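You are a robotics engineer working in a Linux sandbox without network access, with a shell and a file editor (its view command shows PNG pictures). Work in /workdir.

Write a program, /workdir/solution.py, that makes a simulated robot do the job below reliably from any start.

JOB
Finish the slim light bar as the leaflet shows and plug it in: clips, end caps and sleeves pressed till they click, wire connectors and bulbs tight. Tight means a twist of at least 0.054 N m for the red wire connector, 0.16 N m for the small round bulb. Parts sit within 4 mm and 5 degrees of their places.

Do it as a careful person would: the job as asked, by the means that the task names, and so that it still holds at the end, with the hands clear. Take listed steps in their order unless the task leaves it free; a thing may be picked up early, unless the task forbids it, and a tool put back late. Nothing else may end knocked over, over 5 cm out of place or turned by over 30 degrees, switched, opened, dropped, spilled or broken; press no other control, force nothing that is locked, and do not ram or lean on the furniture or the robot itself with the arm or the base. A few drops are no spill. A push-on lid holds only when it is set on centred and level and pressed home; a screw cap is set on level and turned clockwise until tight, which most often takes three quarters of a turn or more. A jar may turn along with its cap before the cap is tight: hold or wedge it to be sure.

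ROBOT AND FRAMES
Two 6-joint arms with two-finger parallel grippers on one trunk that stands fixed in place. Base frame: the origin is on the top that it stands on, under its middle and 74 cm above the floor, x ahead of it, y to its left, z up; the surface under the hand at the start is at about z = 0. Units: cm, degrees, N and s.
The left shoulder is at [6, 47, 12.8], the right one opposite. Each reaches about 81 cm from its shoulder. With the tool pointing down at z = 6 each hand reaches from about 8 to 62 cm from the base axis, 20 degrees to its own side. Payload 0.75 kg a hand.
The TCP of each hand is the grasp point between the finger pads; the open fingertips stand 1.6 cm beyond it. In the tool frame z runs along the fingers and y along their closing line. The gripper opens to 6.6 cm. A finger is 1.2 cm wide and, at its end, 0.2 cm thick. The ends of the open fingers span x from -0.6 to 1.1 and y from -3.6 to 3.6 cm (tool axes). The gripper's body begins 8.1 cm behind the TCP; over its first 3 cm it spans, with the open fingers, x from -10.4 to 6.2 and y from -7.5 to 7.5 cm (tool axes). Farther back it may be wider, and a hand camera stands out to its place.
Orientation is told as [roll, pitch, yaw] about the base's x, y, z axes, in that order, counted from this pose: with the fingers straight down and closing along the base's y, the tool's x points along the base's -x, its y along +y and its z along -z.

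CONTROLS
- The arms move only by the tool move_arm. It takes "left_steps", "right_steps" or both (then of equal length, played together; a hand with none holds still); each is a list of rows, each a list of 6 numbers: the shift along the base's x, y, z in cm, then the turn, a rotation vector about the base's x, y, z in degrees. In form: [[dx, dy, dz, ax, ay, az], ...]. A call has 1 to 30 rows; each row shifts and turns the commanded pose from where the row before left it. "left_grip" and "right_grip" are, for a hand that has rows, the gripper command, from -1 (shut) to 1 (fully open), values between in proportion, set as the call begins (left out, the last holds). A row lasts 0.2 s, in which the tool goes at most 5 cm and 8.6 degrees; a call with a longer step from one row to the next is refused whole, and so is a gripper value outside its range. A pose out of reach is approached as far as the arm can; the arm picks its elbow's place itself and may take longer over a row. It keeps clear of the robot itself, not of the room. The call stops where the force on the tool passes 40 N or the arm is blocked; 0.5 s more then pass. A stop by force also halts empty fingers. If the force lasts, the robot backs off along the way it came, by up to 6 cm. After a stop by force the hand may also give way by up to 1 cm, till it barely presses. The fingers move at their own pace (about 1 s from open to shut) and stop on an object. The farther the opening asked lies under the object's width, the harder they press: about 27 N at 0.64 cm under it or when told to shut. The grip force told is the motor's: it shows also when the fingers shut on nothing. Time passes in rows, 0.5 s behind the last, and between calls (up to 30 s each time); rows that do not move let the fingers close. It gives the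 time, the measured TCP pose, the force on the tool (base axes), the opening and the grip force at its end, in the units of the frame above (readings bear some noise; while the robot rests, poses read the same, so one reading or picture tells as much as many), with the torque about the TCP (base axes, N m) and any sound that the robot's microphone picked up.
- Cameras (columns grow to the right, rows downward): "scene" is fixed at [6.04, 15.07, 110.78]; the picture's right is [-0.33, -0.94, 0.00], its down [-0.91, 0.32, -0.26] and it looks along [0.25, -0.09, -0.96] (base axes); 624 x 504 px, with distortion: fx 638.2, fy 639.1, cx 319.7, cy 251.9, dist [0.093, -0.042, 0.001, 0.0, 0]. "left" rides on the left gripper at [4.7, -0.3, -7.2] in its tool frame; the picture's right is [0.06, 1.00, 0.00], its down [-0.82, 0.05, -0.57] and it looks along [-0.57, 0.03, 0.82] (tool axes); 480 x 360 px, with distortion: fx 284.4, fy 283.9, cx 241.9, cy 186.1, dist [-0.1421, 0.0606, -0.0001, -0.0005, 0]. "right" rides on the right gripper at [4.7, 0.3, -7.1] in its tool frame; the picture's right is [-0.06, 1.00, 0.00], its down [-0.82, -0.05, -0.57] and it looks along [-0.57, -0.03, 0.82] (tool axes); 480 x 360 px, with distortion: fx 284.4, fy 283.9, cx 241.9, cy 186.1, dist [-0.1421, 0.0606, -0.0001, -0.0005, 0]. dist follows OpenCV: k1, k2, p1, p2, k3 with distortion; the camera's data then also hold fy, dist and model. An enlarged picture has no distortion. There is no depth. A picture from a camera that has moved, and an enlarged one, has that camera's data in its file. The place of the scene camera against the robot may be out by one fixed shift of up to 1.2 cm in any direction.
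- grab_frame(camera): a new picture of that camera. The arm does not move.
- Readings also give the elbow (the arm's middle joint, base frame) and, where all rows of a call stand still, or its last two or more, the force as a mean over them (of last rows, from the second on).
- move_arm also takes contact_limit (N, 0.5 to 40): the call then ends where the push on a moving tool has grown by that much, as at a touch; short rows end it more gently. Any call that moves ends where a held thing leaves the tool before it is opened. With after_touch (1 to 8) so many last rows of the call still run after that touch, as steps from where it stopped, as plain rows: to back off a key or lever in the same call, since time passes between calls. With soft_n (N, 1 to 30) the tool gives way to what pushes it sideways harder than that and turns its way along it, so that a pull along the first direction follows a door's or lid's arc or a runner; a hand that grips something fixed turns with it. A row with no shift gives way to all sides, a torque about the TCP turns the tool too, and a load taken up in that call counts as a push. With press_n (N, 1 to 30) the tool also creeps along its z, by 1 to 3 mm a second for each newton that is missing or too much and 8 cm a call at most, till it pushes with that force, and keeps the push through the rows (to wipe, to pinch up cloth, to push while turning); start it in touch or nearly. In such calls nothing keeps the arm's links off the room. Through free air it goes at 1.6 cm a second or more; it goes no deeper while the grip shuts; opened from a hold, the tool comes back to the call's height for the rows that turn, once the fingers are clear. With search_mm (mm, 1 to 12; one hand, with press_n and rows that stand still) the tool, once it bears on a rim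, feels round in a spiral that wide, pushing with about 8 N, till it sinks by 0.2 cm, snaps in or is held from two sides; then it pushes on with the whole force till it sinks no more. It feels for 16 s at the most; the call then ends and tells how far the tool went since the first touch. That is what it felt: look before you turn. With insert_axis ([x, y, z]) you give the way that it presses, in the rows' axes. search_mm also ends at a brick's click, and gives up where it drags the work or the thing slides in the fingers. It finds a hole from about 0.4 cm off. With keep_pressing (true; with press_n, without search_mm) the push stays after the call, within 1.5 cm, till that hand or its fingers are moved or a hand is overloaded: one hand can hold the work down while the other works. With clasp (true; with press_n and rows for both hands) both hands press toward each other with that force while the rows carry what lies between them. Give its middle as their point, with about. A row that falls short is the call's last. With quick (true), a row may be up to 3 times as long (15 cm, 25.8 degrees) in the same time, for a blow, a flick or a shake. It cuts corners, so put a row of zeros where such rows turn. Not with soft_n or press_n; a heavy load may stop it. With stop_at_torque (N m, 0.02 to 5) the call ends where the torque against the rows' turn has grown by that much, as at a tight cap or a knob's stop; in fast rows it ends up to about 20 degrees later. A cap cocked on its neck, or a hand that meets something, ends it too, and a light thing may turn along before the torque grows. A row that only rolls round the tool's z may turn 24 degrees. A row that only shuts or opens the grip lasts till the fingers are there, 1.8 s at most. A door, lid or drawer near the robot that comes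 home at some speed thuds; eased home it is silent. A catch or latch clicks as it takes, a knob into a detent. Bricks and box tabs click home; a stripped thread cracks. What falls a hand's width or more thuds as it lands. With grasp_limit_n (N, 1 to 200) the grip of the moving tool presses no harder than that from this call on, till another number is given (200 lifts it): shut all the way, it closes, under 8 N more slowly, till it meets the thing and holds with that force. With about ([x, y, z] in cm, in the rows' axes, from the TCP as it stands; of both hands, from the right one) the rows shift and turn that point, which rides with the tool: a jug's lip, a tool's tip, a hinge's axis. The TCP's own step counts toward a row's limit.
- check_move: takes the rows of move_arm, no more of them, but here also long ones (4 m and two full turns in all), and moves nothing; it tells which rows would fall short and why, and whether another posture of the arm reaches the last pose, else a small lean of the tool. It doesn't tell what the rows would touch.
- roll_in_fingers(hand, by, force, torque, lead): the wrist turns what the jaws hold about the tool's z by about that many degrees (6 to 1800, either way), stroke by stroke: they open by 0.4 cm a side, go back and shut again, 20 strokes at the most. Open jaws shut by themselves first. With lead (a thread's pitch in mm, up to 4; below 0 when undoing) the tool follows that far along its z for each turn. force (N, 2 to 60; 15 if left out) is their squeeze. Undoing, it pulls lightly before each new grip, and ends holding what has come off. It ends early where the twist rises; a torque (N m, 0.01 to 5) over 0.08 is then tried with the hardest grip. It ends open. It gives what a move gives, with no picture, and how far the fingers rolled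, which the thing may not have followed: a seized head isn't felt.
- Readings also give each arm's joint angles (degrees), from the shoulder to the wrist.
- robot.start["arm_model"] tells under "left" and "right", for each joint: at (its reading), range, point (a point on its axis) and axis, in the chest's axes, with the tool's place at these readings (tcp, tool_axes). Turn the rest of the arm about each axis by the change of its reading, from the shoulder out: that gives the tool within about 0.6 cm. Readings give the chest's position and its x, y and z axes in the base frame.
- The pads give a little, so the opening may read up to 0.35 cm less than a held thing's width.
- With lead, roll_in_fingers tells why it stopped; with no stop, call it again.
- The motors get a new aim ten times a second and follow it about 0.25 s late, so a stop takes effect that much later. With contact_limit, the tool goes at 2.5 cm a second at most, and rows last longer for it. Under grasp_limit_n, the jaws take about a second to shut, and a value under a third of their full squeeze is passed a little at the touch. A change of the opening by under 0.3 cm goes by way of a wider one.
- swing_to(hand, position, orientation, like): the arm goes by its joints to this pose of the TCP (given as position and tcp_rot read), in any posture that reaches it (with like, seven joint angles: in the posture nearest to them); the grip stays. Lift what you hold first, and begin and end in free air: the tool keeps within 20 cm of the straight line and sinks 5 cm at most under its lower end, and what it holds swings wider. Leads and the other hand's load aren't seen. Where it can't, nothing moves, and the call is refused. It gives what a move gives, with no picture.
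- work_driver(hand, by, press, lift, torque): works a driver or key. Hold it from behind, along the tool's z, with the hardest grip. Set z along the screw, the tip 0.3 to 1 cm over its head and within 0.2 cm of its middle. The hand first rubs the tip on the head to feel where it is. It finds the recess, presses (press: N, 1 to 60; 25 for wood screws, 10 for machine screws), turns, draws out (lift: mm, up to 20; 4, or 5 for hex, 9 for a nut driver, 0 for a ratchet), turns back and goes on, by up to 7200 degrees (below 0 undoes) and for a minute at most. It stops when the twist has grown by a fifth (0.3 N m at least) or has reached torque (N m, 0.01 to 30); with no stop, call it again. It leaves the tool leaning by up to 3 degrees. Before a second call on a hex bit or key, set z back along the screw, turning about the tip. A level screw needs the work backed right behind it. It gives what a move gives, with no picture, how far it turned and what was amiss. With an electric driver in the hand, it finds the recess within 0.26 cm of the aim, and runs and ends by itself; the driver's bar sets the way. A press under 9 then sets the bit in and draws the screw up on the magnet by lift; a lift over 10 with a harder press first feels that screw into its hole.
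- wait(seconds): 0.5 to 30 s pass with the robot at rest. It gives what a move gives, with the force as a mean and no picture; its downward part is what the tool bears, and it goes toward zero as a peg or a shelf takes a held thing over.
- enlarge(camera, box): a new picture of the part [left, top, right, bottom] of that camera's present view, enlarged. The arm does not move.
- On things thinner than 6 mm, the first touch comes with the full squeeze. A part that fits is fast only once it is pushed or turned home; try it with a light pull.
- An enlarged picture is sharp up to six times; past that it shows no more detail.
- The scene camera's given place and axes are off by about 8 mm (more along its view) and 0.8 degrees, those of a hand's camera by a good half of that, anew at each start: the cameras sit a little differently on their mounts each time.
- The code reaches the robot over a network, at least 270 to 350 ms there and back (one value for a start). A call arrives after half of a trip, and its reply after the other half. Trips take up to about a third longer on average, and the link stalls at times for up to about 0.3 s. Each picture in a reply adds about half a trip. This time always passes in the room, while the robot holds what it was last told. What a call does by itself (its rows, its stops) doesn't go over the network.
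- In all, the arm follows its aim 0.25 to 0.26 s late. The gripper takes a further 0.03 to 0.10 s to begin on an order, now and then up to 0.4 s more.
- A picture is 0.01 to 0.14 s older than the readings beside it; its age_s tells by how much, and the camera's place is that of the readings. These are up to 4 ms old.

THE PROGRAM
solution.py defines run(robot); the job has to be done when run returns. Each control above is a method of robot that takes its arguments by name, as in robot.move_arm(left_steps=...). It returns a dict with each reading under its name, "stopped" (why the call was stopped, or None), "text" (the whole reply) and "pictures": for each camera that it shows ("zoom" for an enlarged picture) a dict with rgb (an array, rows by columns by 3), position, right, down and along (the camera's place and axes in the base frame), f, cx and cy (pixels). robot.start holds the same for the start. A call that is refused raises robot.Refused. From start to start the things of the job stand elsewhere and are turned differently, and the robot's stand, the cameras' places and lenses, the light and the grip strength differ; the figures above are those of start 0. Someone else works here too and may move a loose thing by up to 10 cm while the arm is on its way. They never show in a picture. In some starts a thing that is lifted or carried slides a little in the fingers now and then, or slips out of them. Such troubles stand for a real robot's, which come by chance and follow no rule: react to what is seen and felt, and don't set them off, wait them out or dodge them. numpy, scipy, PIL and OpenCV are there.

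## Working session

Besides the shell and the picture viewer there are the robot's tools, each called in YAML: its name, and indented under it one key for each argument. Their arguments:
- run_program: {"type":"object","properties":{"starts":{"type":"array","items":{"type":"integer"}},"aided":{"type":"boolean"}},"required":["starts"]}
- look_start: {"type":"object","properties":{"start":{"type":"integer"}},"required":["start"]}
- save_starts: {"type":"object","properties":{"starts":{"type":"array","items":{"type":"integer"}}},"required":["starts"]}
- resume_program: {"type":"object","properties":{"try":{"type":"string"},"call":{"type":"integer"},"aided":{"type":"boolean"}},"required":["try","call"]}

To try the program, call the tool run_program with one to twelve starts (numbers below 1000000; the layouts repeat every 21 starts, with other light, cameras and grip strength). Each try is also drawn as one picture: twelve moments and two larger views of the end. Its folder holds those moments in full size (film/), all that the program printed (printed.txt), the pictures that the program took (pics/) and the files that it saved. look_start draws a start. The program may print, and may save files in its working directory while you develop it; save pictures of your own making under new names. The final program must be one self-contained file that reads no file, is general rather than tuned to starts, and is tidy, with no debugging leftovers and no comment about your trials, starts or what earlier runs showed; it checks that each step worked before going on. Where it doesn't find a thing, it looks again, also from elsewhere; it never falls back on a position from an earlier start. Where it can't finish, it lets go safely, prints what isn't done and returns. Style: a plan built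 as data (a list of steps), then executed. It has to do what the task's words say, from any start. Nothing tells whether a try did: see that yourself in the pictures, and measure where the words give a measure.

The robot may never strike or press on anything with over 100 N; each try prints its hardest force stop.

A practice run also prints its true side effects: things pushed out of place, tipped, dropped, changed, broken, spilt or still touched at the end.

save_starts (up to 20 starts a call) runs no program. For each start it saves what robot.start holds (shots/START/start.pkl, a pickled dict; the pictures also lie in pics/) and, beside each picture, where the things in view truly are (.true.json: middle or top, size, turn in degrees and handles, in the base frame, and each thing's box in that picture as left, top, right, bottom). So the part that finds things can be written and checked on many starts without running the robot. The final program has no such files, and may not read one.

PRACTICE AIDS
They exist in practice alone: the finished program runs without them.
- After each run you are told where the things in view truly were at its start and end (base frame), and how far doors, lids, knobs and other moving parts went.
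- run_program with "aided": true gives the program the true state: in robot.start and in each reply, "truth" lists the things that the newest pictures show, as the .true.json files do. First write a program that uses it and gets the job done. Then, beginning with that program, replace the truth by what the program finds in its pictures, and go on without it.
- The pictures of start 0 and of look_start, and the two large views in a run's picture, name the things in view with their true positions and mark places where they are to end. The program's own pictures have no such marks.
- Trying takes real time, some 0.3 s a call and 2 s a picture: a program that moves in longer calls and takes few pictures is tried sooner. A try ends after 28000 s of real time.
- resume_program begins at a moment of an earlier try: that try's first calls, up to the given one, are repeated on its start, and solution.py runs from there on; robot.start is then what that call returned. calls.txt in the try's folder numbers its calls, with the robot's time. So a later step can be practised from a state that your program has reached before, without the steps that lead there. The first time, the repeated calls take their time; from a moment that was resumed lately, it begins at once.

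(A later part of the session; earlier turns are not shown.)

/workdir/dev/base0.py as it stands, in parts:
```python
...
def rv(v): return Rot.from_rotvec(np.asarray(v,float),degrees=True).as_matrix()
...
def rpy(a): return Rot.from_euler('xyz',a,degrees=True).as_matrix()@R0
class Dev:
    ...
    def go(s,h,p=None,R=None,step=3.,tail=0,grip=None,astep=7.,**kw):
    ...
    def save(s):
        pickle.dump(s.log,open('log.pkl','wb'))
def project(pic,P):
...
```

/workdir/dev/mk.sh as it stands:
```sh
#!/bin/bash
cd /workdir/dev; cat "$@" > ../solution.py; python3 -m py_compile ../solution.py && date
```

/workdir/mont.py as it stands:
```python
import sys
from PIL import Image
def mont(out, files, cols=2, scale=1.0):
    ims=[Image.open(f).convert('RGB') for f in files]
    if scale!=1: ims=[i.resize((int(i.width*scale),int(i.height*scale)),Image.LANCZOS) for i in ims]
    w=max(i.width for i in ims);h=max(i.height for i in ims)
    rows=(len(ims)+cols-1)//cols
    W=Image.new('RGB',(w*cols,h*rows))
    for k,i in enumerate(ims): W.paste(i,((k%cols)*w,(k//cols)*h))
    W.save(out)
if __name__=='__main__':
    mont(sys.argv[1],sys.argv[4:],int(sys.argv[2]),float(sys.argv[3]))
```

run_program:
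  starts: [2,12,8,6,15,16]
  aided: true

```text
start 2: the program ran to its end; ended at 19 s after 17 calls; force stops 0; side effects: none; picture: runs/005_start2/film.png
truly, at the start (base frame, cm): brass cover middle [25.8, -6.5, 2.7], turned -90.0 degrees; yellow cord clip middle [24.8, 21.0, 1.9], turned -90.0 degrees; red wire connector middle [19.8, 21.9, 1.2], turned -58.0 degrees; black end cap middle [52.0, 28.1, 2.5], turned 124.0 degrees; yellow cord clip middle [30.3, 21.0, 1.9], turned -90.0 degrees; red wire connector middle [45.0, 26.3, 2.1], turned -136.0 degrees; black end cap middle [50.4, -47.7, 2.4], turned -138.0 degrees; brass sleeve middle [45.8, -11.9, 2.0], turned -90.0 degrees; small round bulb middle [52.2, 37.0, 4.0], turned -130.0 degrees; brass sleeve middle [48.3, -20.3, 2.0], turned -157.0 degrees; small round bulb middle [39.0, 35.0, 4.0], turned 20.0 degrees; brass sleeve middle [45.8, -28.5, 2.0], turned -90.0 degrees; small round bulb middle [47.7, 9.8, 4.9], turned -9.0 degrees; brass sleeve middle [45.8, -36.8, 2.0], turned -90.0 degrees; small round bulb middle [45.8, -4.3, 4.9], turned -90.0 degrees; light bar plug middle [23.6, -37.9, 1.7], turned 180.0 degrees
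truly, at the end (base frame, cm): brass cover middle [25.8, -6.5, 2.7], turned -90.0 degrees; yellow cord clip middle [24.8, 21.0, 1.9], turned -90.0 degrees; red wire connector middle [19.8, 21.9, 1.2], turned -58.0 degrees; black end cap middle [52.0, 28.1, 2.5], turned 124.0 degrees; yellow cord clip middle [30.3, 21.0, 1.9], turned -90.0 degrees; red wire connector middle [45.0, 26.3, 2.1], turned -136.0 degrees; black end cap middle [50.4, -47.7, 2.4], turned -138.0 degrees; brass sleeve middle [45.8, -11.9, 2.0], turned -90.0 degrees; small round bulb middle [52.2, 37.0, 4.0], turned -130.0 degrees; brass sleeve middle [48.3, -20.3, 2.0], turned -157.0 degrees; small round bulb middle [39.0, 35.0, 4.0], turned 20.0 degrees; brass sleeve middle [45.8, -28.5, 2.0], turned -90.0 degrees; small round bulb middle [47.7, 9.8, 4.9], turned -9.0 degrees; brass sleeve middle [45.8, -36.8, 2.0], turned -90.0 degrees; small round bulb middle [45.8, -4.3, 4.9], turned -90.0 degrees; light bar plug middle [23.6, -37.9, 1.7], turned 180.0 degrees

start 12: the program ran to its end; ended at 18 s after 16 calls; force stops 0; side effects: none; picture: runs/005_start12/film.png
truly, at the start (base frame, cm): brass cover middle [17.7, 10.1, 2.5], turned -67.0 degrees; yellow cord clip middle [22.3, 47.3, 1.0], turned -175.0 degrees; red wire connector middle [18.0, 37.6, 1.2], turned -61.0 degrees; black end cap middle [38.0, 41.2, 2.7], turned -140.0 degrees; yellow cord clip middle [30.3, 36.0, 1.9], turned -90.0 degrees; red wire connector middle [33.2, 40.1, 2.1], turned -20.0 degrees; black end cap middle [60.4, -36.4, 1.8], turned 110.0 degrees; brass sleeve middle [47.0, 2.0, 2.0], turned 84.0 degrees; small round bulb middle [53.2, 38.3, 4.0], turned -78.0 degrees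; brass sleeve middle [45.8, -5.2, 2.0], turned -90.0 degrees; small round bulb middle [45.8, 27.3, 4.9], turned -90.0 degrees; brass sleeve middle [45.8, -13.5, 2.0], turned -90.0 degrees; small round bulb middle [45.8, 19.0, 4.9], turned -90.0 degrees; brass sleeve middle [44.4, -31.1, 2.0], turned 170.0 degrees; small round bulb middle [49.0, 10.9, 4.9], turned 42.0 degrees; light bar plug middle [23.6, -22.9, 1.7], turned 180.0 degrees
truly, at the end (base frame, cm): brass cover middle [17.7, 10.1, 2.5], turned -67.0 degrees; yellow cord clip middle [22.3, 47.3, 1.0], turned -175.0 degrees; red wire connector middle [18.0, 37.6, 1.2], turned -61.0 degrees; black end cap middle [38.0, 41.2, 2.7], turned -140.0 degrees; yellow cord clip middle [30.3, 36.0, 1.9], turned -90.0 degrees; red wire connector middle [33.2, 40.1, 2.1], turned -20.0 degrees; brass sleeve middle [47.0, 2.0, 2.0], turned 84.0 degrees; small round bulb middle [53.2, 38.3, 4.0], turned -78.0 degrees; brass sleeve middle [45.8, -5.2, 2.0], turned -90.0 degrees; small round bulb middle [45.8, 27.3, 4.9], turned -90.0 degrees; brass sleeve middle [45.8, -13.5, 2.0], turned -90.0 degrees; small round bulb middle [45.8, 19.0, 4.9], turned -90.0 degrees; brass sleeve middle [44.4, -31.1, 2.0], turned 170.0 degrees; small round bulb middle [49.0, 10.9, 4.9], turned 42.0 degrees; light bar plug middle [23.6, -22.9, 1.7], turned 180.0 degrees; white link lead middle [24.8, -72.5, 0.3]

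start 8: the program ran to its end; ended at 18 s after 16 calls; force stops 0; side effects: none; picture: runs/005_start8/film.png
truly, at the start (base frame, cm): brass cover middle [14.3, 7.4, 1.8], turned 90.0 degrees; yellow cord clip middle [24.6, 36.3, 1.0], turned 172.0 degrees; red wire connector middle [19.4, 34.7, 1.2], turned -44.0 degrees; black end cap middle [60.1, 29.7, 1.8], turned 41.0 degrees; yellow cord clip middle [33.6, 28.0, 1.9], turned -176.0 degrees; red wire connector middle [60.9, 35.0, 1.2], turned 115.0 degrees; black end cap middle [53.8, -32.6, 2.3], turned -87.0 degrees; brass sleeve middle [46.8, -7.5, 2.0], turned -59.0 degrees; small round bulb middle [25.1, 17.6, 4.9], turned -32.0 degrees; brass sleeve middle [45.8, -15.2, 2.0], turned -90.0 degrees; small round bulb middle [45.8, 17.3, 4.9], turned -90.0 degrees; brass sleeve middle [45.8, -23.5, 2.0], turned -90.0 degrees; small round bulb middle [45.8, 9.0, 4.9], turned -90.0 degrees; brass sleeve middle [45.8, -31.8, 2.0], turned -90.0 degrees; small round bulb middle [45.8, 0.7, 4.9], turned -90.0 degrees; light bar plug middle [23.6, -32.9, 1.7], turned 180.0 degrees
truly, at the end (base frame, cm): brass cover middle [14.3, 7.4, 1.8], turned 90.0 degrees; yellow cord clip middle [24.6, 36.3, 1.0], turned 172.0 degrees; red wire connector middle [19.4, 34.7, 1.2], turned -44.0 degrees; yellow cord clip middle [33.6, 28.0, 1.9], turned -176.0 degrees; red wire connector middle [60.9, 35.0, 1.2], turned 115.0 degrees; black end cap middle [53.8, -32.6, 2.3], turned -87.0 degrees; brass sleeve middle [46.8, -7.5, 2.0], turned -59.0 degrees; small round bulb middle [25.1, 17.6, 4.9], turned -32.0 degrees; brass sleeve middle [45.8, -15.2, 2.0], turned -90.0 degrees; small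 round bulb middle [45.8, 17.3, 4.9], turned -90.0 degrees; brass sleeve middle [45.8, -23.5, 2.0], turned -90.0 degrees; small round bulb middle [45.8, 9.0, 4.9], turned -90.0 degrees; brass sleeve middle [45.8, -31.8, 2.0], turned -90.0 degrees; small round bulb middle [45.8, 0.7, 4.9], turned -90.0 degrees; light bar plug middle [23.6, -32.9, 1.7], turned 180.0 degrees; yellow t-shirt middle [30.0, -57.8, 3.5], its own corners (two of the hem, then the upper outer ends) [[27.3, -53.6, 0.1], [31.0, -57.6, 0.1], [27.3, -69.1, 0.1], [26.4, -60.8, 0.1]], the middle of its top edge [27.9, -61.0, 5.8], 16% lying open

start 6: the program ran to its end; ended at 17 s after 17 calls; force stops 0; side effects: none; picture: runs/005_start6/film.png
truly, at the start (base frame, cm): brass cover middle [25.8, -1.5, 2.7], turned -90.0 degrees; yellow cord clip middle [24.8, 26.0, 1.9], turned -90.0 degrees; red wire connector middle [15.5, 31.2, 1.2], turned 38.0 degrees; black end cap middle [30.0, 37.5, 0.8], turned -62.0 degrees; yellow cord clip middle [30.3, 26.0, 1.9], turned -90.0 degrees; red wire connector middle [37.4, 35.8, 1.2], turned 163.0 degrees; brass sleeve middle [50.0, -9.4, 2.0], turned 176.0 degrees; small round bulb middle [53.1, 34.3, 4.0], turned 142.0 degrees; brass sleeve middle [47.6, -17.3, 2.0], turned -79.0 degrees; small round bulb middle [49.2, 17.7, 4.9], turned 52.0 degrees; brass sleeve middle [46.9, -24.5, 2.0], turned 11.0 degrees; small round bulb middle [45.8, 9.0, 4.9], turned -90.0 degrees; small round bulb middle [45.8, 0.7, 4.9], turned -90.0 degrees; light bar plug middle [23.6, -32.9, 1.7], turned 180.0 degrees; slim light bar middle [35.8, -5.9, 4.4], turned -90.0 degrees; light bar cord middle [29.2, -34.4, 1.6]
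truly, at the end (base frame, cm): brass cover middle [25.8, -1.5, 2.7], turned -90.0 degrees; yellow cord clip middle [24.8, 26.0, 1.9], turned -90.0 degrees; red wire connector middle [15.5, 31.2, 1.2], turned 38.0 degrees; black end cap middle [30.0, 37.5, 0.8], turned -62.0 degrees; yellow cord clip middle [30.3, 26.0, 1.9], turned -90.0 degrees; red wire connector middle [37.4, 35.8, 1.2], turned 163.0 degrees; black end cap middle [48.3, -40.9, 2.7], turned 176.0 degrees; brass sleeve middle [50.0, -9.4, 2.0], turned 176.0 degrees; small round bulb middle [53.1, 34.3, 4.0], turned 142.0 degrees; brass sleeve middle [47.6, -17.3, 2.0], turned -79.0 degrees; small round bulb middle [49.2, 17.7, 4.9], turned 52.0 degrees; brass sleeve middle [46.9, -24.5, 2.0], turned 11.0 degrees; small round bulb middle [45.8, 9.0, 4.9], turned -90.0 degrees; brass sleeve middle [46.6, -33.2, 2.0], turned 106.0 degrees; small round bulb middle [45.8, 0.7, 4.9], turned -90.0 degrees; light bar plug middle [23.6, -32.9, 1.7], turned 180.0 degrees

start 15: the program ran to its end; ended at 19 s after 17 calls; force stops 0; side effects: none; picture: runs/005_start15/film.png
truly, at the start (base frame, cm): brass cover middle [26.0, 0.5, 2.7], turned 92.0 degrees; yellow cord clip middle [21.8, 37.1, 1.9], turned -96.0 degrees; red wire connector middle [16.5, 31.2, 1.2], turned 136.0 degrees; black end cap middle [46.1, 48.5, 1.8], turned -127.0 degrees; yellow cord clip middle [30.3, 31.0, 1.9], turned -90.0 degrees; red wire connector middle [45.6, 33.7, 2.1], turned -6.0 degrees; brass sleeve middle [43.9, -0.8, 2.0], turned -179.0 degrees; small round bulb middle [36.6, 37.5, 4.9], turned 158.0 degrees; brass sleeve middle [46.8, -9.7, 2.0], turned 64.0 degrees; small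 round bulb middle [45.8, 22.3, 4.9], turned -90.0 degrees; brass sleeve middle [45.8, -18.5, 2.0], turned -90.0 degrees; small round bulb middle [45.8, 14.0, 4.9], turned -90.0 degrees; brass sleeve middle [34.1, -37.3, 1.8], turned 59.0 degrees; small round bulb middle [58.2, 28.7, 4.0], turned 77.0 degrees; light bar plug middle [23.6, -27.9, 1.7], turned 180.0 degrees; light bar kit board middle [36.3, 1.5, 1.2], turned -90.0 degrees
truly, at the end (base frame, cm): brass cover middle [26.0, 0.5, 2.7], turned 92.0 degrees; yellow cord clip middle [21.8, 37.1, 1.9], turned -96.0 degrees; red wire connector middle [16.5, 31.2, 1.2], turned 136.0 degrees; black end cap middle [46.1, 48.5, 1.8], turned -127.0 degrees; yellow cord clip middle [30.3, 31.0, 1.9], turned -90.0 degrees; red wire connector middle [45.6, 33.7, 2.1], turned -6.0 degrees; black end cap middle [47.7, -35.6, 2.7], turned -92.0 degrees; brass sleeve middle [43.9, -0.8, 2.0], turned -179.0 degrees; small round bulb middle [36.6, 37.5, 4.9], turned 158.0 degrees; brass sleeve middle [46.8, -9.7, 2.0], turned 64.0 degrees; small round bulb middle [45.8, 22.3, 4.9], turned -90.0 degrees; brass sleeve middle [45.8, -18.5, 2.0], turned -90.0 degrees; small round bulb middle [45.8, 14.0, 4.9], turned -90.0 degrees; small round bulb middle [58.2, 28.7, 4.0], turned 77.0 degrees; light bar plug middle [23.6, -27.9, 1.7], turned 180.0 degrees; white link lead middle [24.8, -77.5, 0.3]

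start 16: the program ran to its end; ended at 18 s after 18 calls; force stops 0; side effects: none; picture: runs/005_start16/film.png
truly, at the start (base frame, cm): brass cover middle [25.8, -1.5, 2.7], turned -90.0 degrees; yellow cord clip middle [18.7, 25.8, 0.7], turned 71.0 degrees; red wire connector middle [16.5, 7.9, 1.2], turned 60.0 degrees; black end cap middle [38.5, 35.9, 2.4], turned 27.0 degrees; yellow cord clip middle [30.3, 26.0, 1.9], turned -90.0 degrees; red wire connector middle [23.6, 38.9, 1.2], turned -110.0 degrees; black end cap middle [51.2, -48.1, 1.8], turned -86.0 degrees; brass sleeve middle [45.8, -6.9, 2.0], turned -90.0 degrees; small round bulb middle [47.5, 37.9, 2.4], turned -4.0 degrees; brass sleeve middle [45.8, -15.2, 2.0], turned -90.0 degrees; small round bulb middle [59.0, 31.7, 4.0], turned 135.0 degrees; brass sleeve middle [45.8, -23.5, 2.0], turned -90.0 degrees; small round bulb middle [45.8, 9.0, 4.9], turned -90.0 degrees; brass sleeve middle [40.5, -42.7, 1.7], turned -27.0 degrees; small round bulb middle [45.8, 0.7, 4.9], turned -90.0 degrees; light bar plug middle [23.6, -32.9, 1.7], turned 180.0 degrees
truly, at the end (base frame, cm): brass cover middle [25.8, -1.5, 2.7], turned -90.0 degrees; yellow cord clip middle [18.7, 25.8, 0.7], turned 71.0 degrees; red wire connector middle [16.5, 7.9, 1.2], turned 60.0 degrees; black end cap middle [38.5, 35.9, 2.4], turned 27.0 degrees; yellow cord clip middle [30.3, 26.0, 1.9], turned -90.0 degrees; red wire connector middle [23.6, 38.9, 1.2], turned -110.0 degrees; black end cap middle [51.2, -48.1, 1.8], turned -86.0 degrees; brass sleeve middle [45.8, -6.9, 2.0], turned -90.0 degrees; small round bulb middle [47.5, 37.9, 2.4], turned -4.0 degrees; brass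 sleeve middle [45.8, -15.2, 2.0], turned -90.0 degrees; small round bulb middle [59.0, 31.7, 4.0], turned 135.0 degrees; brass sleeve middle [45.8, -23.5, 2.0], turned -90.0 degrees; small round bulb middle [45.8, 9.0, 4.9], turned -90.0 degrees; brass sleeve middle [40.5, -42.7, 1.7], turned -27.0 degrees; small round bulb middle [45.8, 0.7, 4.9], turned -90.0 degrees; light bar plug middle [23.6, -32.9, 1.7], turned 180.0 degrees
```

```bash
cd /workdir; ls runs; for d in runs/0{05,06,07,08,09,10}*; do echo $d $(ls $d/pics/*zoom.png | wc -l) $(stat -c %y $d/solution.py $d/log.pkl | cut -c12-19); done
```

```text
002_start0
003_start0
004_start0
005_start12
005_start15
005_start16
005_start2
005_start6
005_start8
runs/005_start12 11 17:40:09 17:40:30
runs/005_start15 12 17:40:12 17:40:34
runs/005_start16 13 17:39:54 17:40:17
runs/005_start2 12 17:39:57 17:40:20
runs/005_start6 12 17:39:56 17:40:17
runs/005_start8 11 17:39:57 17:40:17
runs/006* 0
runs/007* 0
runs/008* 0
runs/009* 0
runs/010* 0ls: cannot access 'runs/006*/pics/*zoom.png': No such file or directory
stat: cannot statx 'runs/006*/solution.py': No such file or directory
stat: cannot statx 'runs/006*/log.pkl': No such file or directory
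ls: cannot access 'runs/007*/pics/*zoom.png': No such file or directory
stat: cannot statx 'runs/007*/solution.py': No such file or directory
stat: cannot statx 'runs/007*/log.pkl': No such file or directory
ls: cannot access 'runs/008*/pics/*zoom.png': No such file or directory
stat: cannot statx 'runs/008*/solution.py': No such file or directory
stat: cannot statx 'runs/008*/log.pkl': No such file or directory
ls: cannot access 'runs/009*/pics/*zoom.png': No such file or directory
stat: cannot statx 'runs/009*/solution.py': No such file or directory
stat: cannot statx 'runs/009*/log.pkl': No such file or directory
ls: cannot access 'runs/010*/pics/*zoom.png': No such file or directory
stat: cannot statx 'runs/010*/solution.py': No such file or directory
stat: cannot statx 'runs/010*/log.pkl': No such file or directory
```

```bash
cd /workdir; f(){ ls runs/005_start$1/pics/*zoom.png | sed -n "$2"; }; python3 mont.py pics/a.png 3 1 $(f 2 1,5p) $(f 12 1p) $(f 15 1,3p);  python3 mont.py pics/b.png 3 1 $(f 6 8,12p) $(f 16 8,11p)
```

```text
(no output)
```

View /workdir/pics/a.png

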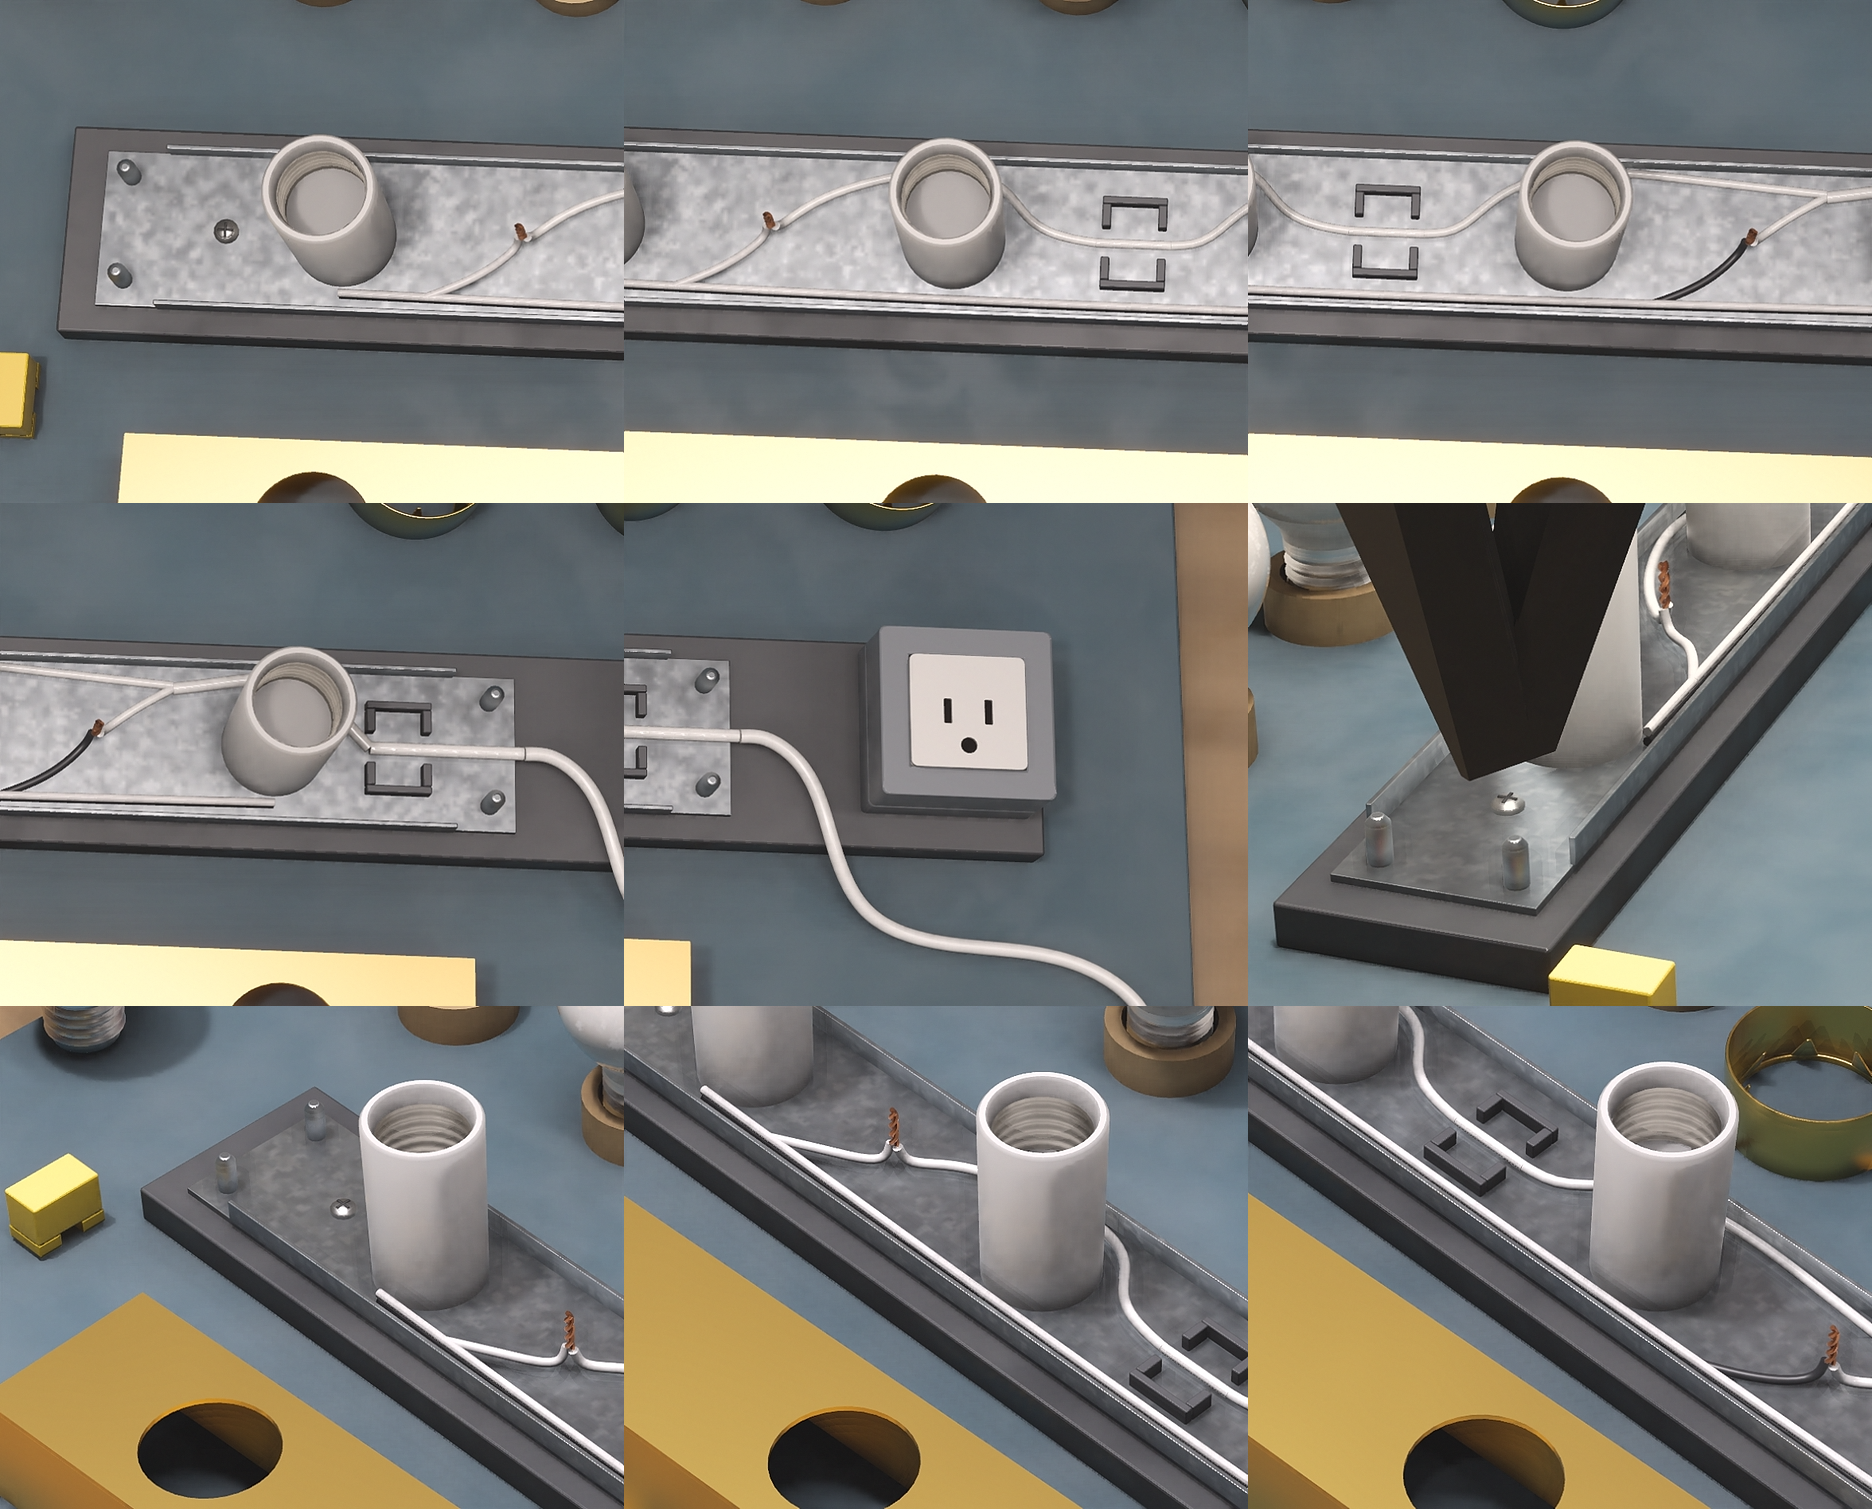

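View /workdir/pics/b.png

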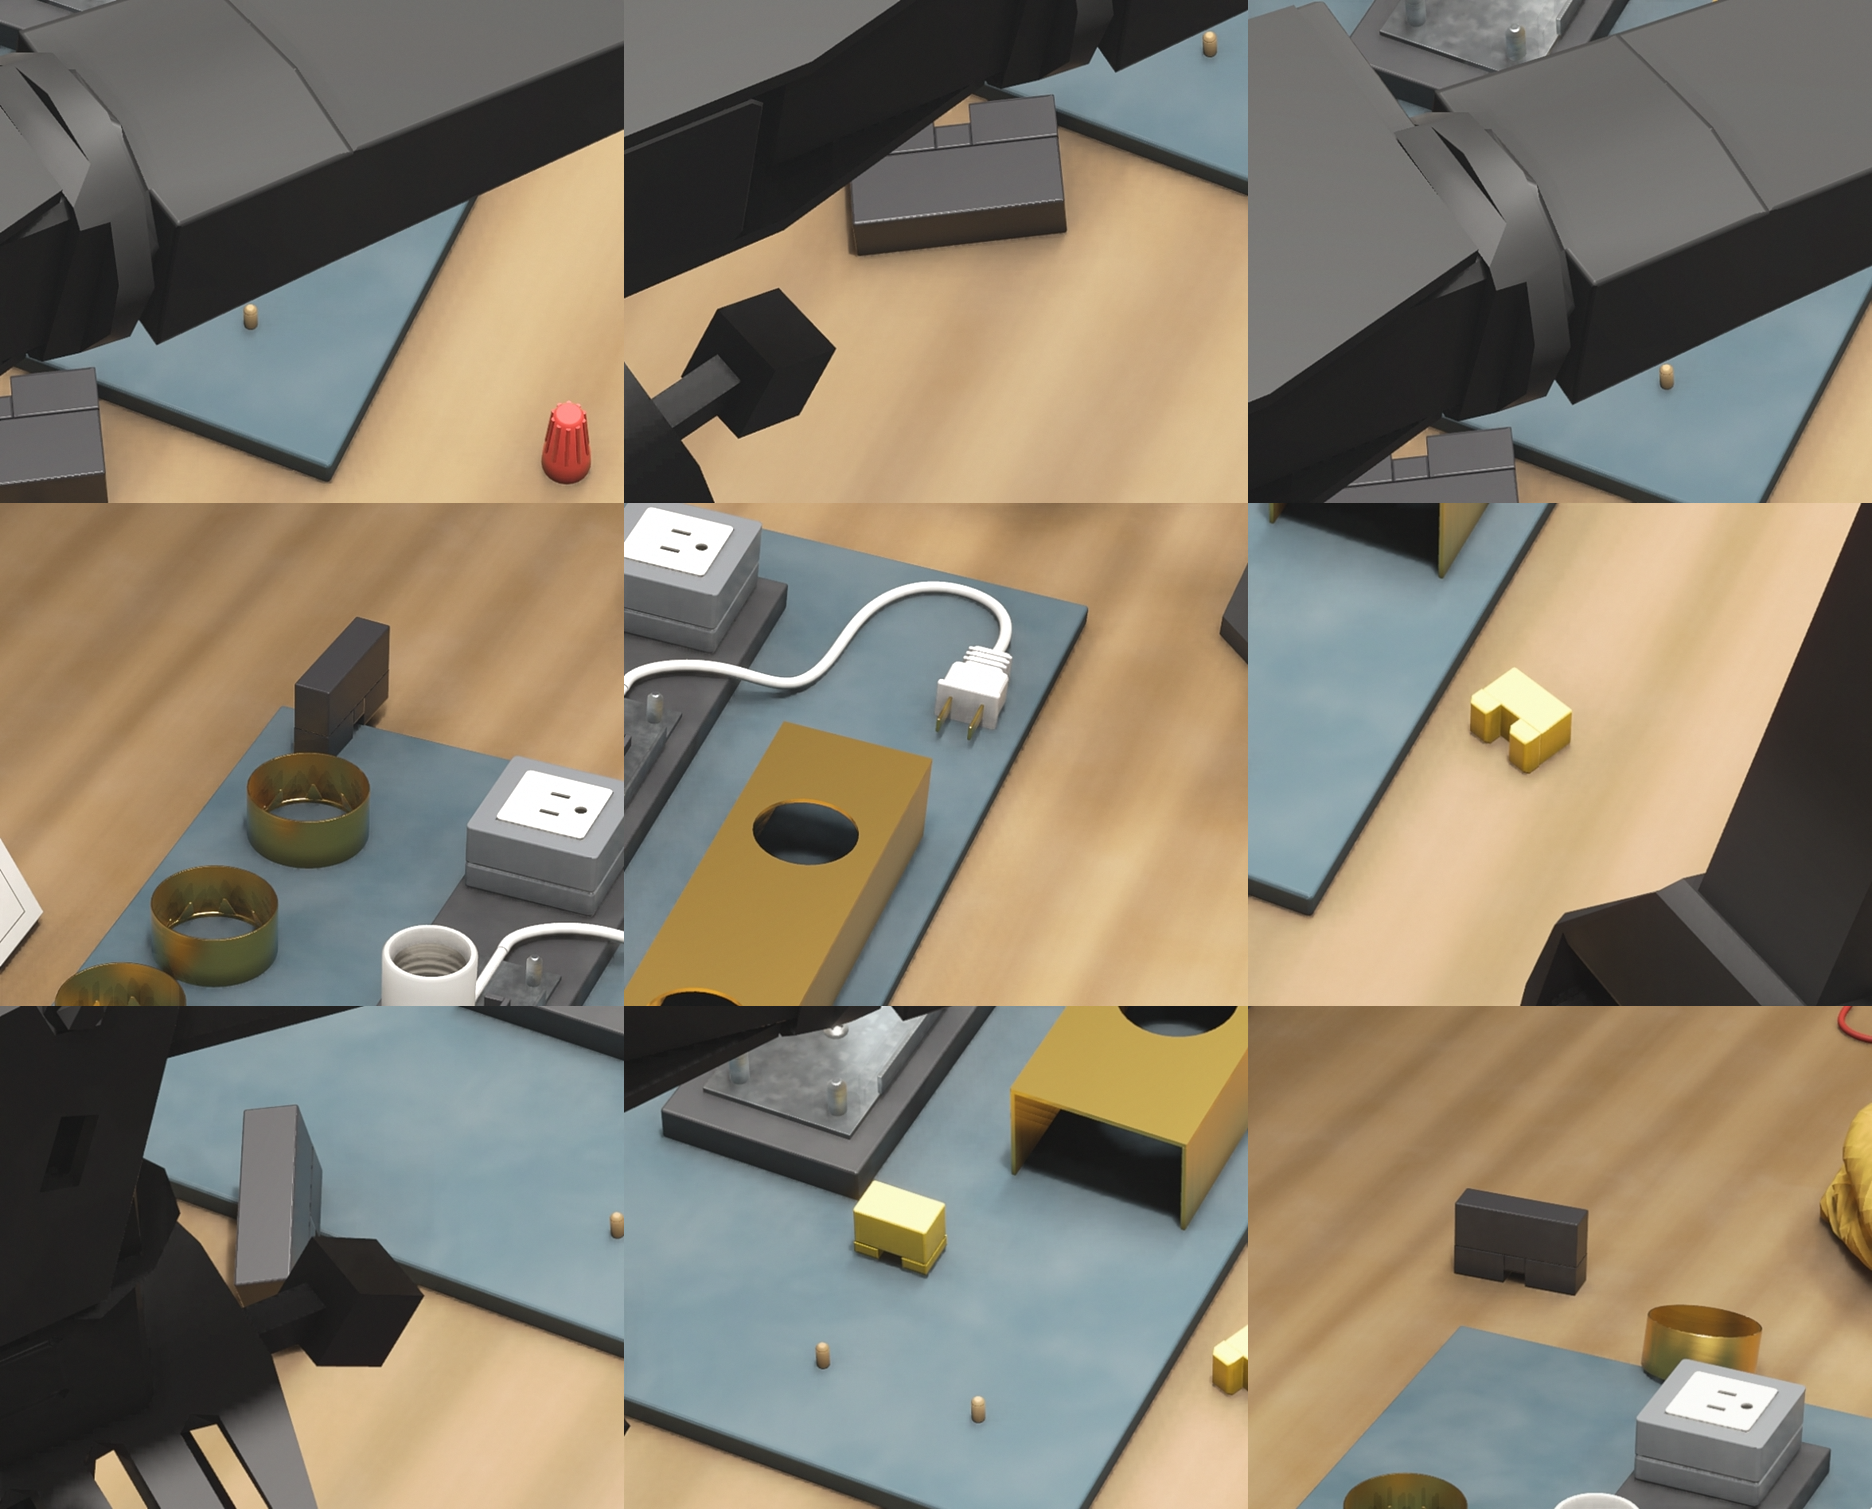

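```bash
cd /workdir/dev && cat > tri.py <<'E'
exec(open('base0.py').read())
from scipy.optimize import least_squares
import json,glob
for f in glob.glob('../shots/4/pics/*.true.json'):
    for t in json.load(open(f))['things']:
        if t['name']=='slim light bar': print(t)
def zooms(s):
    L=pickle.load(open(f'../runs/005_start{s}/log.pkl','rb'))
    return [e['r']['pictures']['zoom'] for e in L if e['name']=='enlarge']
Z={s:zooms(s) for s in (2,12,15)}
off={2:-5,12:10,15:5}
W,H=624,503
def T(c,r,x,y): return (x-c*W,y-r*H)
obs=[]
def add(s,i,c,r,**k):
    for n,(x,y) in k.items(): obs.append((s,i,n,T(c,r,x,y)))
add(2,0,0,0,pl_fl=(77,128),pl_nl=(58,331),pt_fl=(109,151),pt_nl=(96,304),peg_fl=(126,166),peg_nl=(115,271),screw=(226,230),s1=(321.5,189),w1=(519,226),r_fl=(168,148),r_nl=(154,302))
add(2,1,1,0,s2=(946.5,192),w1=(768,214),c1_fl=(1104,197),c1_fr=(1168,199),c1_nl=(1100,283),c1_nr=(1165,286))
add(2,2,2,0,s3=(1575.5,195),w2=(1752,231))
add(2,3,0,1,s4=(299.5,701),w2=(98,722),c2_fl=(367,701),c2_fr=(431,703),c2_nl=(366,788),c2_nr=(431,790),peg_fr=(496,692),peg_nr=(497,796),pt_fr=(513,679),pt_nr=(515,832),r_fr=(456,671),r_nr=(457,826))
add(2,4,1,1,pl_nr=(1043,853),o_fl=(880,626),o_fr=(1051,632),o_nl=(882,794),o_nr=(1056,801),f_fl=(909,653),f_fr=(1026,657),f_nl=(911,767),f_nr=(1028,771),sl1=(948,710.5),sl2=(989,712.5),gnd=(969,745))
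add(12,0,2,1,pl_fl=(1276,906),pl_nl=(1546,952),pt_fl=(1332,875),pt_nl=(1536,908),peg_fl=(1378,815),peg_nl=(1516,839),screw=(1509,798),w1=(1664,563),r_fl=(1368,805),r_nl=(1572,838),plb_fl=(1278,945))
add(15,0,0,2,pl_fl=(316,1087),pl_nl=(142,1188),pt_nl=(188,1189),peg_fl=(313,1103),peg_nl=(224,1156),screw=(343,1206),s1=(422,1118),w1=(569,1313),r_nl=(230,1201))
add(15,1,1,2,s2=(1043,1112),w1=(893,1109))
add(15,2,2,2,s3=(1667,1103),w2=(1834,1327),c1_nl=(1424,1150),c1_nr=(1481,1188),c1_fl=(1501,1096),c1_fr=(1557,1133))
names=sorted({o[2] for o in obs})
pr={'pt':2.2,'pl':2.0,'c2':None}
def unpack(x):
    C={s:x[6*i:6*i+6] for i,s in enumerate(off)}; P=x[18:].reshape(-1,3); return C,dict(zip(names,P))
def res(x):
    C,P=unpack(x); r=[]
    for s,i,n,uv in obs:
        pic=Z[s][i]; c=C[s]; Q=rv(c[3:]); p=dict(pic,position=pic['position']+c[:3],right=Q@pic['right'],down=Q@pic['down'],along=Q@pic['along'])
        r+=list(project(p,P[n]+[0,off[s],0])[0]-uv)
    for s in off: r+=list(C[s][:3]/0.5)+list(C[s][3:]/0.5)
    def same(k,a,*b):
        for c in b: r.append(100*(P[a][k]-P[c][k]))
    same(2,'s1','s2','s3','s4'); same(2,'pl_fl','pl_nl','pl_nr'); same(2,'pt_nl','pt_fl','pt_fr','pt_nr'); same(2,'peg_fl','peg_nl','peg_fr','peg_nr'); same(2,'r_nl','r_fl','r_fr','r_nr')
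    same(2,'c1_fl','c1_fr','c1_nl','c1_nr','c2_fl','c2_fr','c2_nl','c2_nr'); same(2,'o_fl','o_fr','o_nl','o_nr'); same(2,'sl1','sl2','gnd','f_fl','f_fr','f_nl','f_nr')
    r.append(100*(P['plb_fl'][2]-0.92)); same(0,'plb_fl','pl_fl'); same(1,'plb_fl','pl_fl')
    for n in('s1','s2','s3','s4'): r.append(30*(P[n][0]-35.8))
    r.append(30*(P['o_fl'][0]+P['o_nl'][0]-71.6)); r.append(30*(P['sl1'][2]-P['o_fl'][2]-0.1))
    r.append(30*(P['pl_fl'][1]+P['pl_nr'][1]+11.8))
    return np.array(r)
x0=np.r_[np.zeros(18),np.tile([35.8,0,3.],len(names))]
o=least_squares(res,x0); C,P=unpack(o.x); print(C,np.sqrt(np.mean(o.fun[:2*len(obs)]**2)))
for n in names: print(n,P[n]-[35.8,0,0])
E
python3 tri.py
```

```text
{'name': 'slim light bar', 'centre': [35.8, -5.9, 4.4], 'size': [61.2, 6.8, 7.0], 'yaw': -90.0, 'tilt': 0, 'foot_top_z': [0.9, 7.9], 'box': [212, 213, 435, 420]}
{'name': 'slim light bar', 'centre': [35.8, -5.9, 4.4], 'size': [61.2, 6.8, 7.0], 'yaw': -90.0, 'tilt': 0, 'foot_top_z': [0.9, 7.9], 'box': [20, 45, 493, 141]}
{'name': 'slim light bar', 'centre': [35.8, -5.9, 4.4], 'size': [61.2, 6.8, 7.0], 'yaw': -90.0, 'tilt': 0, 'foot_top_z': [0.9, 7.9], 'box': [-10, 89, 361, 164]}
{2: array([-0.03, -0.08, -0.58, -0.58,  0.26,  0.07]), 12: array([-0.55,  0.08, -0.31, -0.21,  0.21,  0.05]), 15: array([-0.47, -0.65, -0.06,  0.14,  0.61,  0.77])} 0.504867144751628
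c1_fl [ 1.5  -0.47  2.41]
c1_fr [ 1.52 -2.5   2.41]
c1_nl [-1.38 -0.43  2.41]
c1_nr [-1.36 -2.48  2.41]
c2_fl [  1.5  -21.79   2.41]
c2_fr [  1.52 -23.84   2.41]
c2_nl [ -1.37 -21.75   2.41]
c2_nr [ -1.35 -23.83   2.41]
f_fl [  1.82 -31.25   6.28]
f_fr [  1.83 -34.88   6.28]
f_nl [ -1.81 -31.24   6.28]
f_nr [ -1.8  -34.84   6.28]
gnd [ -1.05 -33.04   6.28]
o_fl [  2.68 -30.39   6.18]
o_fr [  2.69 -35.71   6.18]
o_nl [ -2.68 -30.35   6.18]
o_nr [ -2.69 -35.71   6.18]
peg_fl [ 1.72 22.75  3.47]
peg_fr [  1.68 -25.71   3.47]
peg_nl [-1.72 22.78  3.47]
peg_nr [ -1.72 -25.71   3.47]
pl_fl [ 3.38 24.77  1.97]
pl_nl [-3.32 24.8   1.97]
pl_nr [ -3.41 -36.56   1.97]
plb_fl [ 3.38 24.77  0.92]
pt_fl [ 2.54 23.61  2.25]
pt_fr [  2.46 -26.52   2.25]
pt_nl [-2.52 23.58  2.25]
pt_nr [ -2.59 -26.54   2.25]
r_fl [ 2.57 21.59  2.97]
r_fr [  2.46 -24.54   2.97]
r_nl [-2.54 21.59  2.97]
r_nr [ -2.63 -24.54   2.97]
s1 [ 0.01 15.74  7.92]
s2 [0.01 4.24 7.92]
s3 [ 0.01 -7.24  7.92]
s4 [ -0.02 -18.76   7.92]
screw [-0.   19.58  2.5 ]
sl1 [  0.02 -32.42   6.28]
sl2 [  0.01 -33.69   6.28]
w1 [ 0.04 10.07  4.29]
w2 [  0.03 -13.     4.21]
```

```bash
cd /workdir/dev && cat > kin0.py <<'E'
def rz(a):
    c,s=math.cos(math.radians(a)),math.sin(math.radians(a)); return np.array([[c,-s,0],[s,c,0],[0,0,1.]])
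def ry(a):
    c,s=math.cos(math.radians(a)),math.sin(math.radians(a)); return np.array([[c,0,s],[0,1.,0],[-s,0,c]])
L1,L2,L3,KN=30.594,30.0,19.97,11.31
SH={'left':np.array([6,47,12.8]),'right':np.array([6,-47,12.8])}
def fk(h,q):
    A=rz(q[0]); e=SH[h]+A@ry(q[1]+KN)[:,2]*L1; B=A@ry(q[1]+q[2]); w=e+B[:,2]*L2
    C=B@rz(q[3]); R=C@ry(q[4])@rz(q[5]); return w+R[:,2]*L3,R
def ik(h,p,R):
    d=np.asarray(p)-L3*R[:,2]-SH[h]; r=math.hypot(d[0],d[1]); c=(d@d-L1*L1-L2*L2)/(2*L1*L2)
    if abs(c)>1: return None
    b=math.acos(c); u=math.atan2(r,d[2])-math.atan2(L2*math.sin(b),L1+L2*c)
    a=math.degrees(math.atan2(d[1],d[0])); f=math.degrees(u+b)
    M=(rz(a)@ry(f)).T@R
    return np.array([a,math.degrees(u)-KN,math.degrees(b)+KN,math.degrees(math.atan2(M[1,2],M[0,2])),math.degrees(math.acos(np.clip(M[2,2],-1,1))),math.degrees(math.atan2(M[2,1],-M[2,0]))])
def qread(h,r):
    q=np.array(r[h+'_joint angles'])[[0,1,3,4,5,6]]
    return q*([-1,1,1,-1,1,-1] if h=='left' else 1)
def ok(h,p,R):
    q=ik(h,p,R)
    return q is not None and q[2]>22 and 15<q[4]<123 and abs(q[5])<165 and q[1]<68 and abs(q[3])<150
E
cat > e3.py <<'E'
def run(robot):
    d=Dev(robot); T=robot.start['truth']
    plug=[t for t in T if 'plug' in t['name']][0]
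    y0=plug['centre'][1]+31.4; x0=plug['centre'][0]+12.2
    rng=np.random.default_rng(1)
    park={'left':[20,45,24],'right':[20,-45,24]}
    d.go('left',park['left'],[0,0,0]); d.go('right',park['right'],[0,0,0])
    for h,sg in (('left',1),('right',-1)):
        d.go(h,[14,sg*16,12],[0,0,-sg*90],tail=1)
        for g in (1,0.5,0,-0.5,-1):
            d.go(h,grip=g,tail=5); d.pic(h)
            if g in(0,-1): d.pic(h,[160,90,320,210])
        d.go(h,[22,sg*16,18],[0,0,0],grip=1)
        n=0
        while n<34:
            yaw=rng.uniform(-100,100) if n%3 else rng.uniform(-20,20)
            lean=rng.normal(0,14,2)*(n%4==3)
            R=rv([*lean,0])@rpy([0,0,yaw]); z=rng.uniform(13,22) if n else 24
            look=R@np.array([-0.3,0,0.95]); tgt=np.array([x0+rng.normal(0,1),y0+sg*rng.uniform(-4,24),3])
            cam=tgt-look*(z+7-3)/-look[2]; p=cam-R@np.array([4.7,0,-7.2])
            if not ok(h,p,R) or p[0]>38 or p[2]<13: continue
            d.go(h,p,R,tail=2); d.pic(h); n+=1
            if n%6==1:
                for dd in ([0,0,1.5],[0,0,-1.5],[1,0,0],[-1,0,0],[0,sg,0],[0,-sg,0])[(n//6%3)*2:][:2]:
                    d.go(h,d.cmd[h][0]+dd,tail=2); d.pic(h)
        d.go(h,park[h],[0,0,0])
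    d.save()
E
./mk.sh base0.py kin0.py e3.py
```

```text
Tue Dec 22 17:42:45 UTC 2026
```

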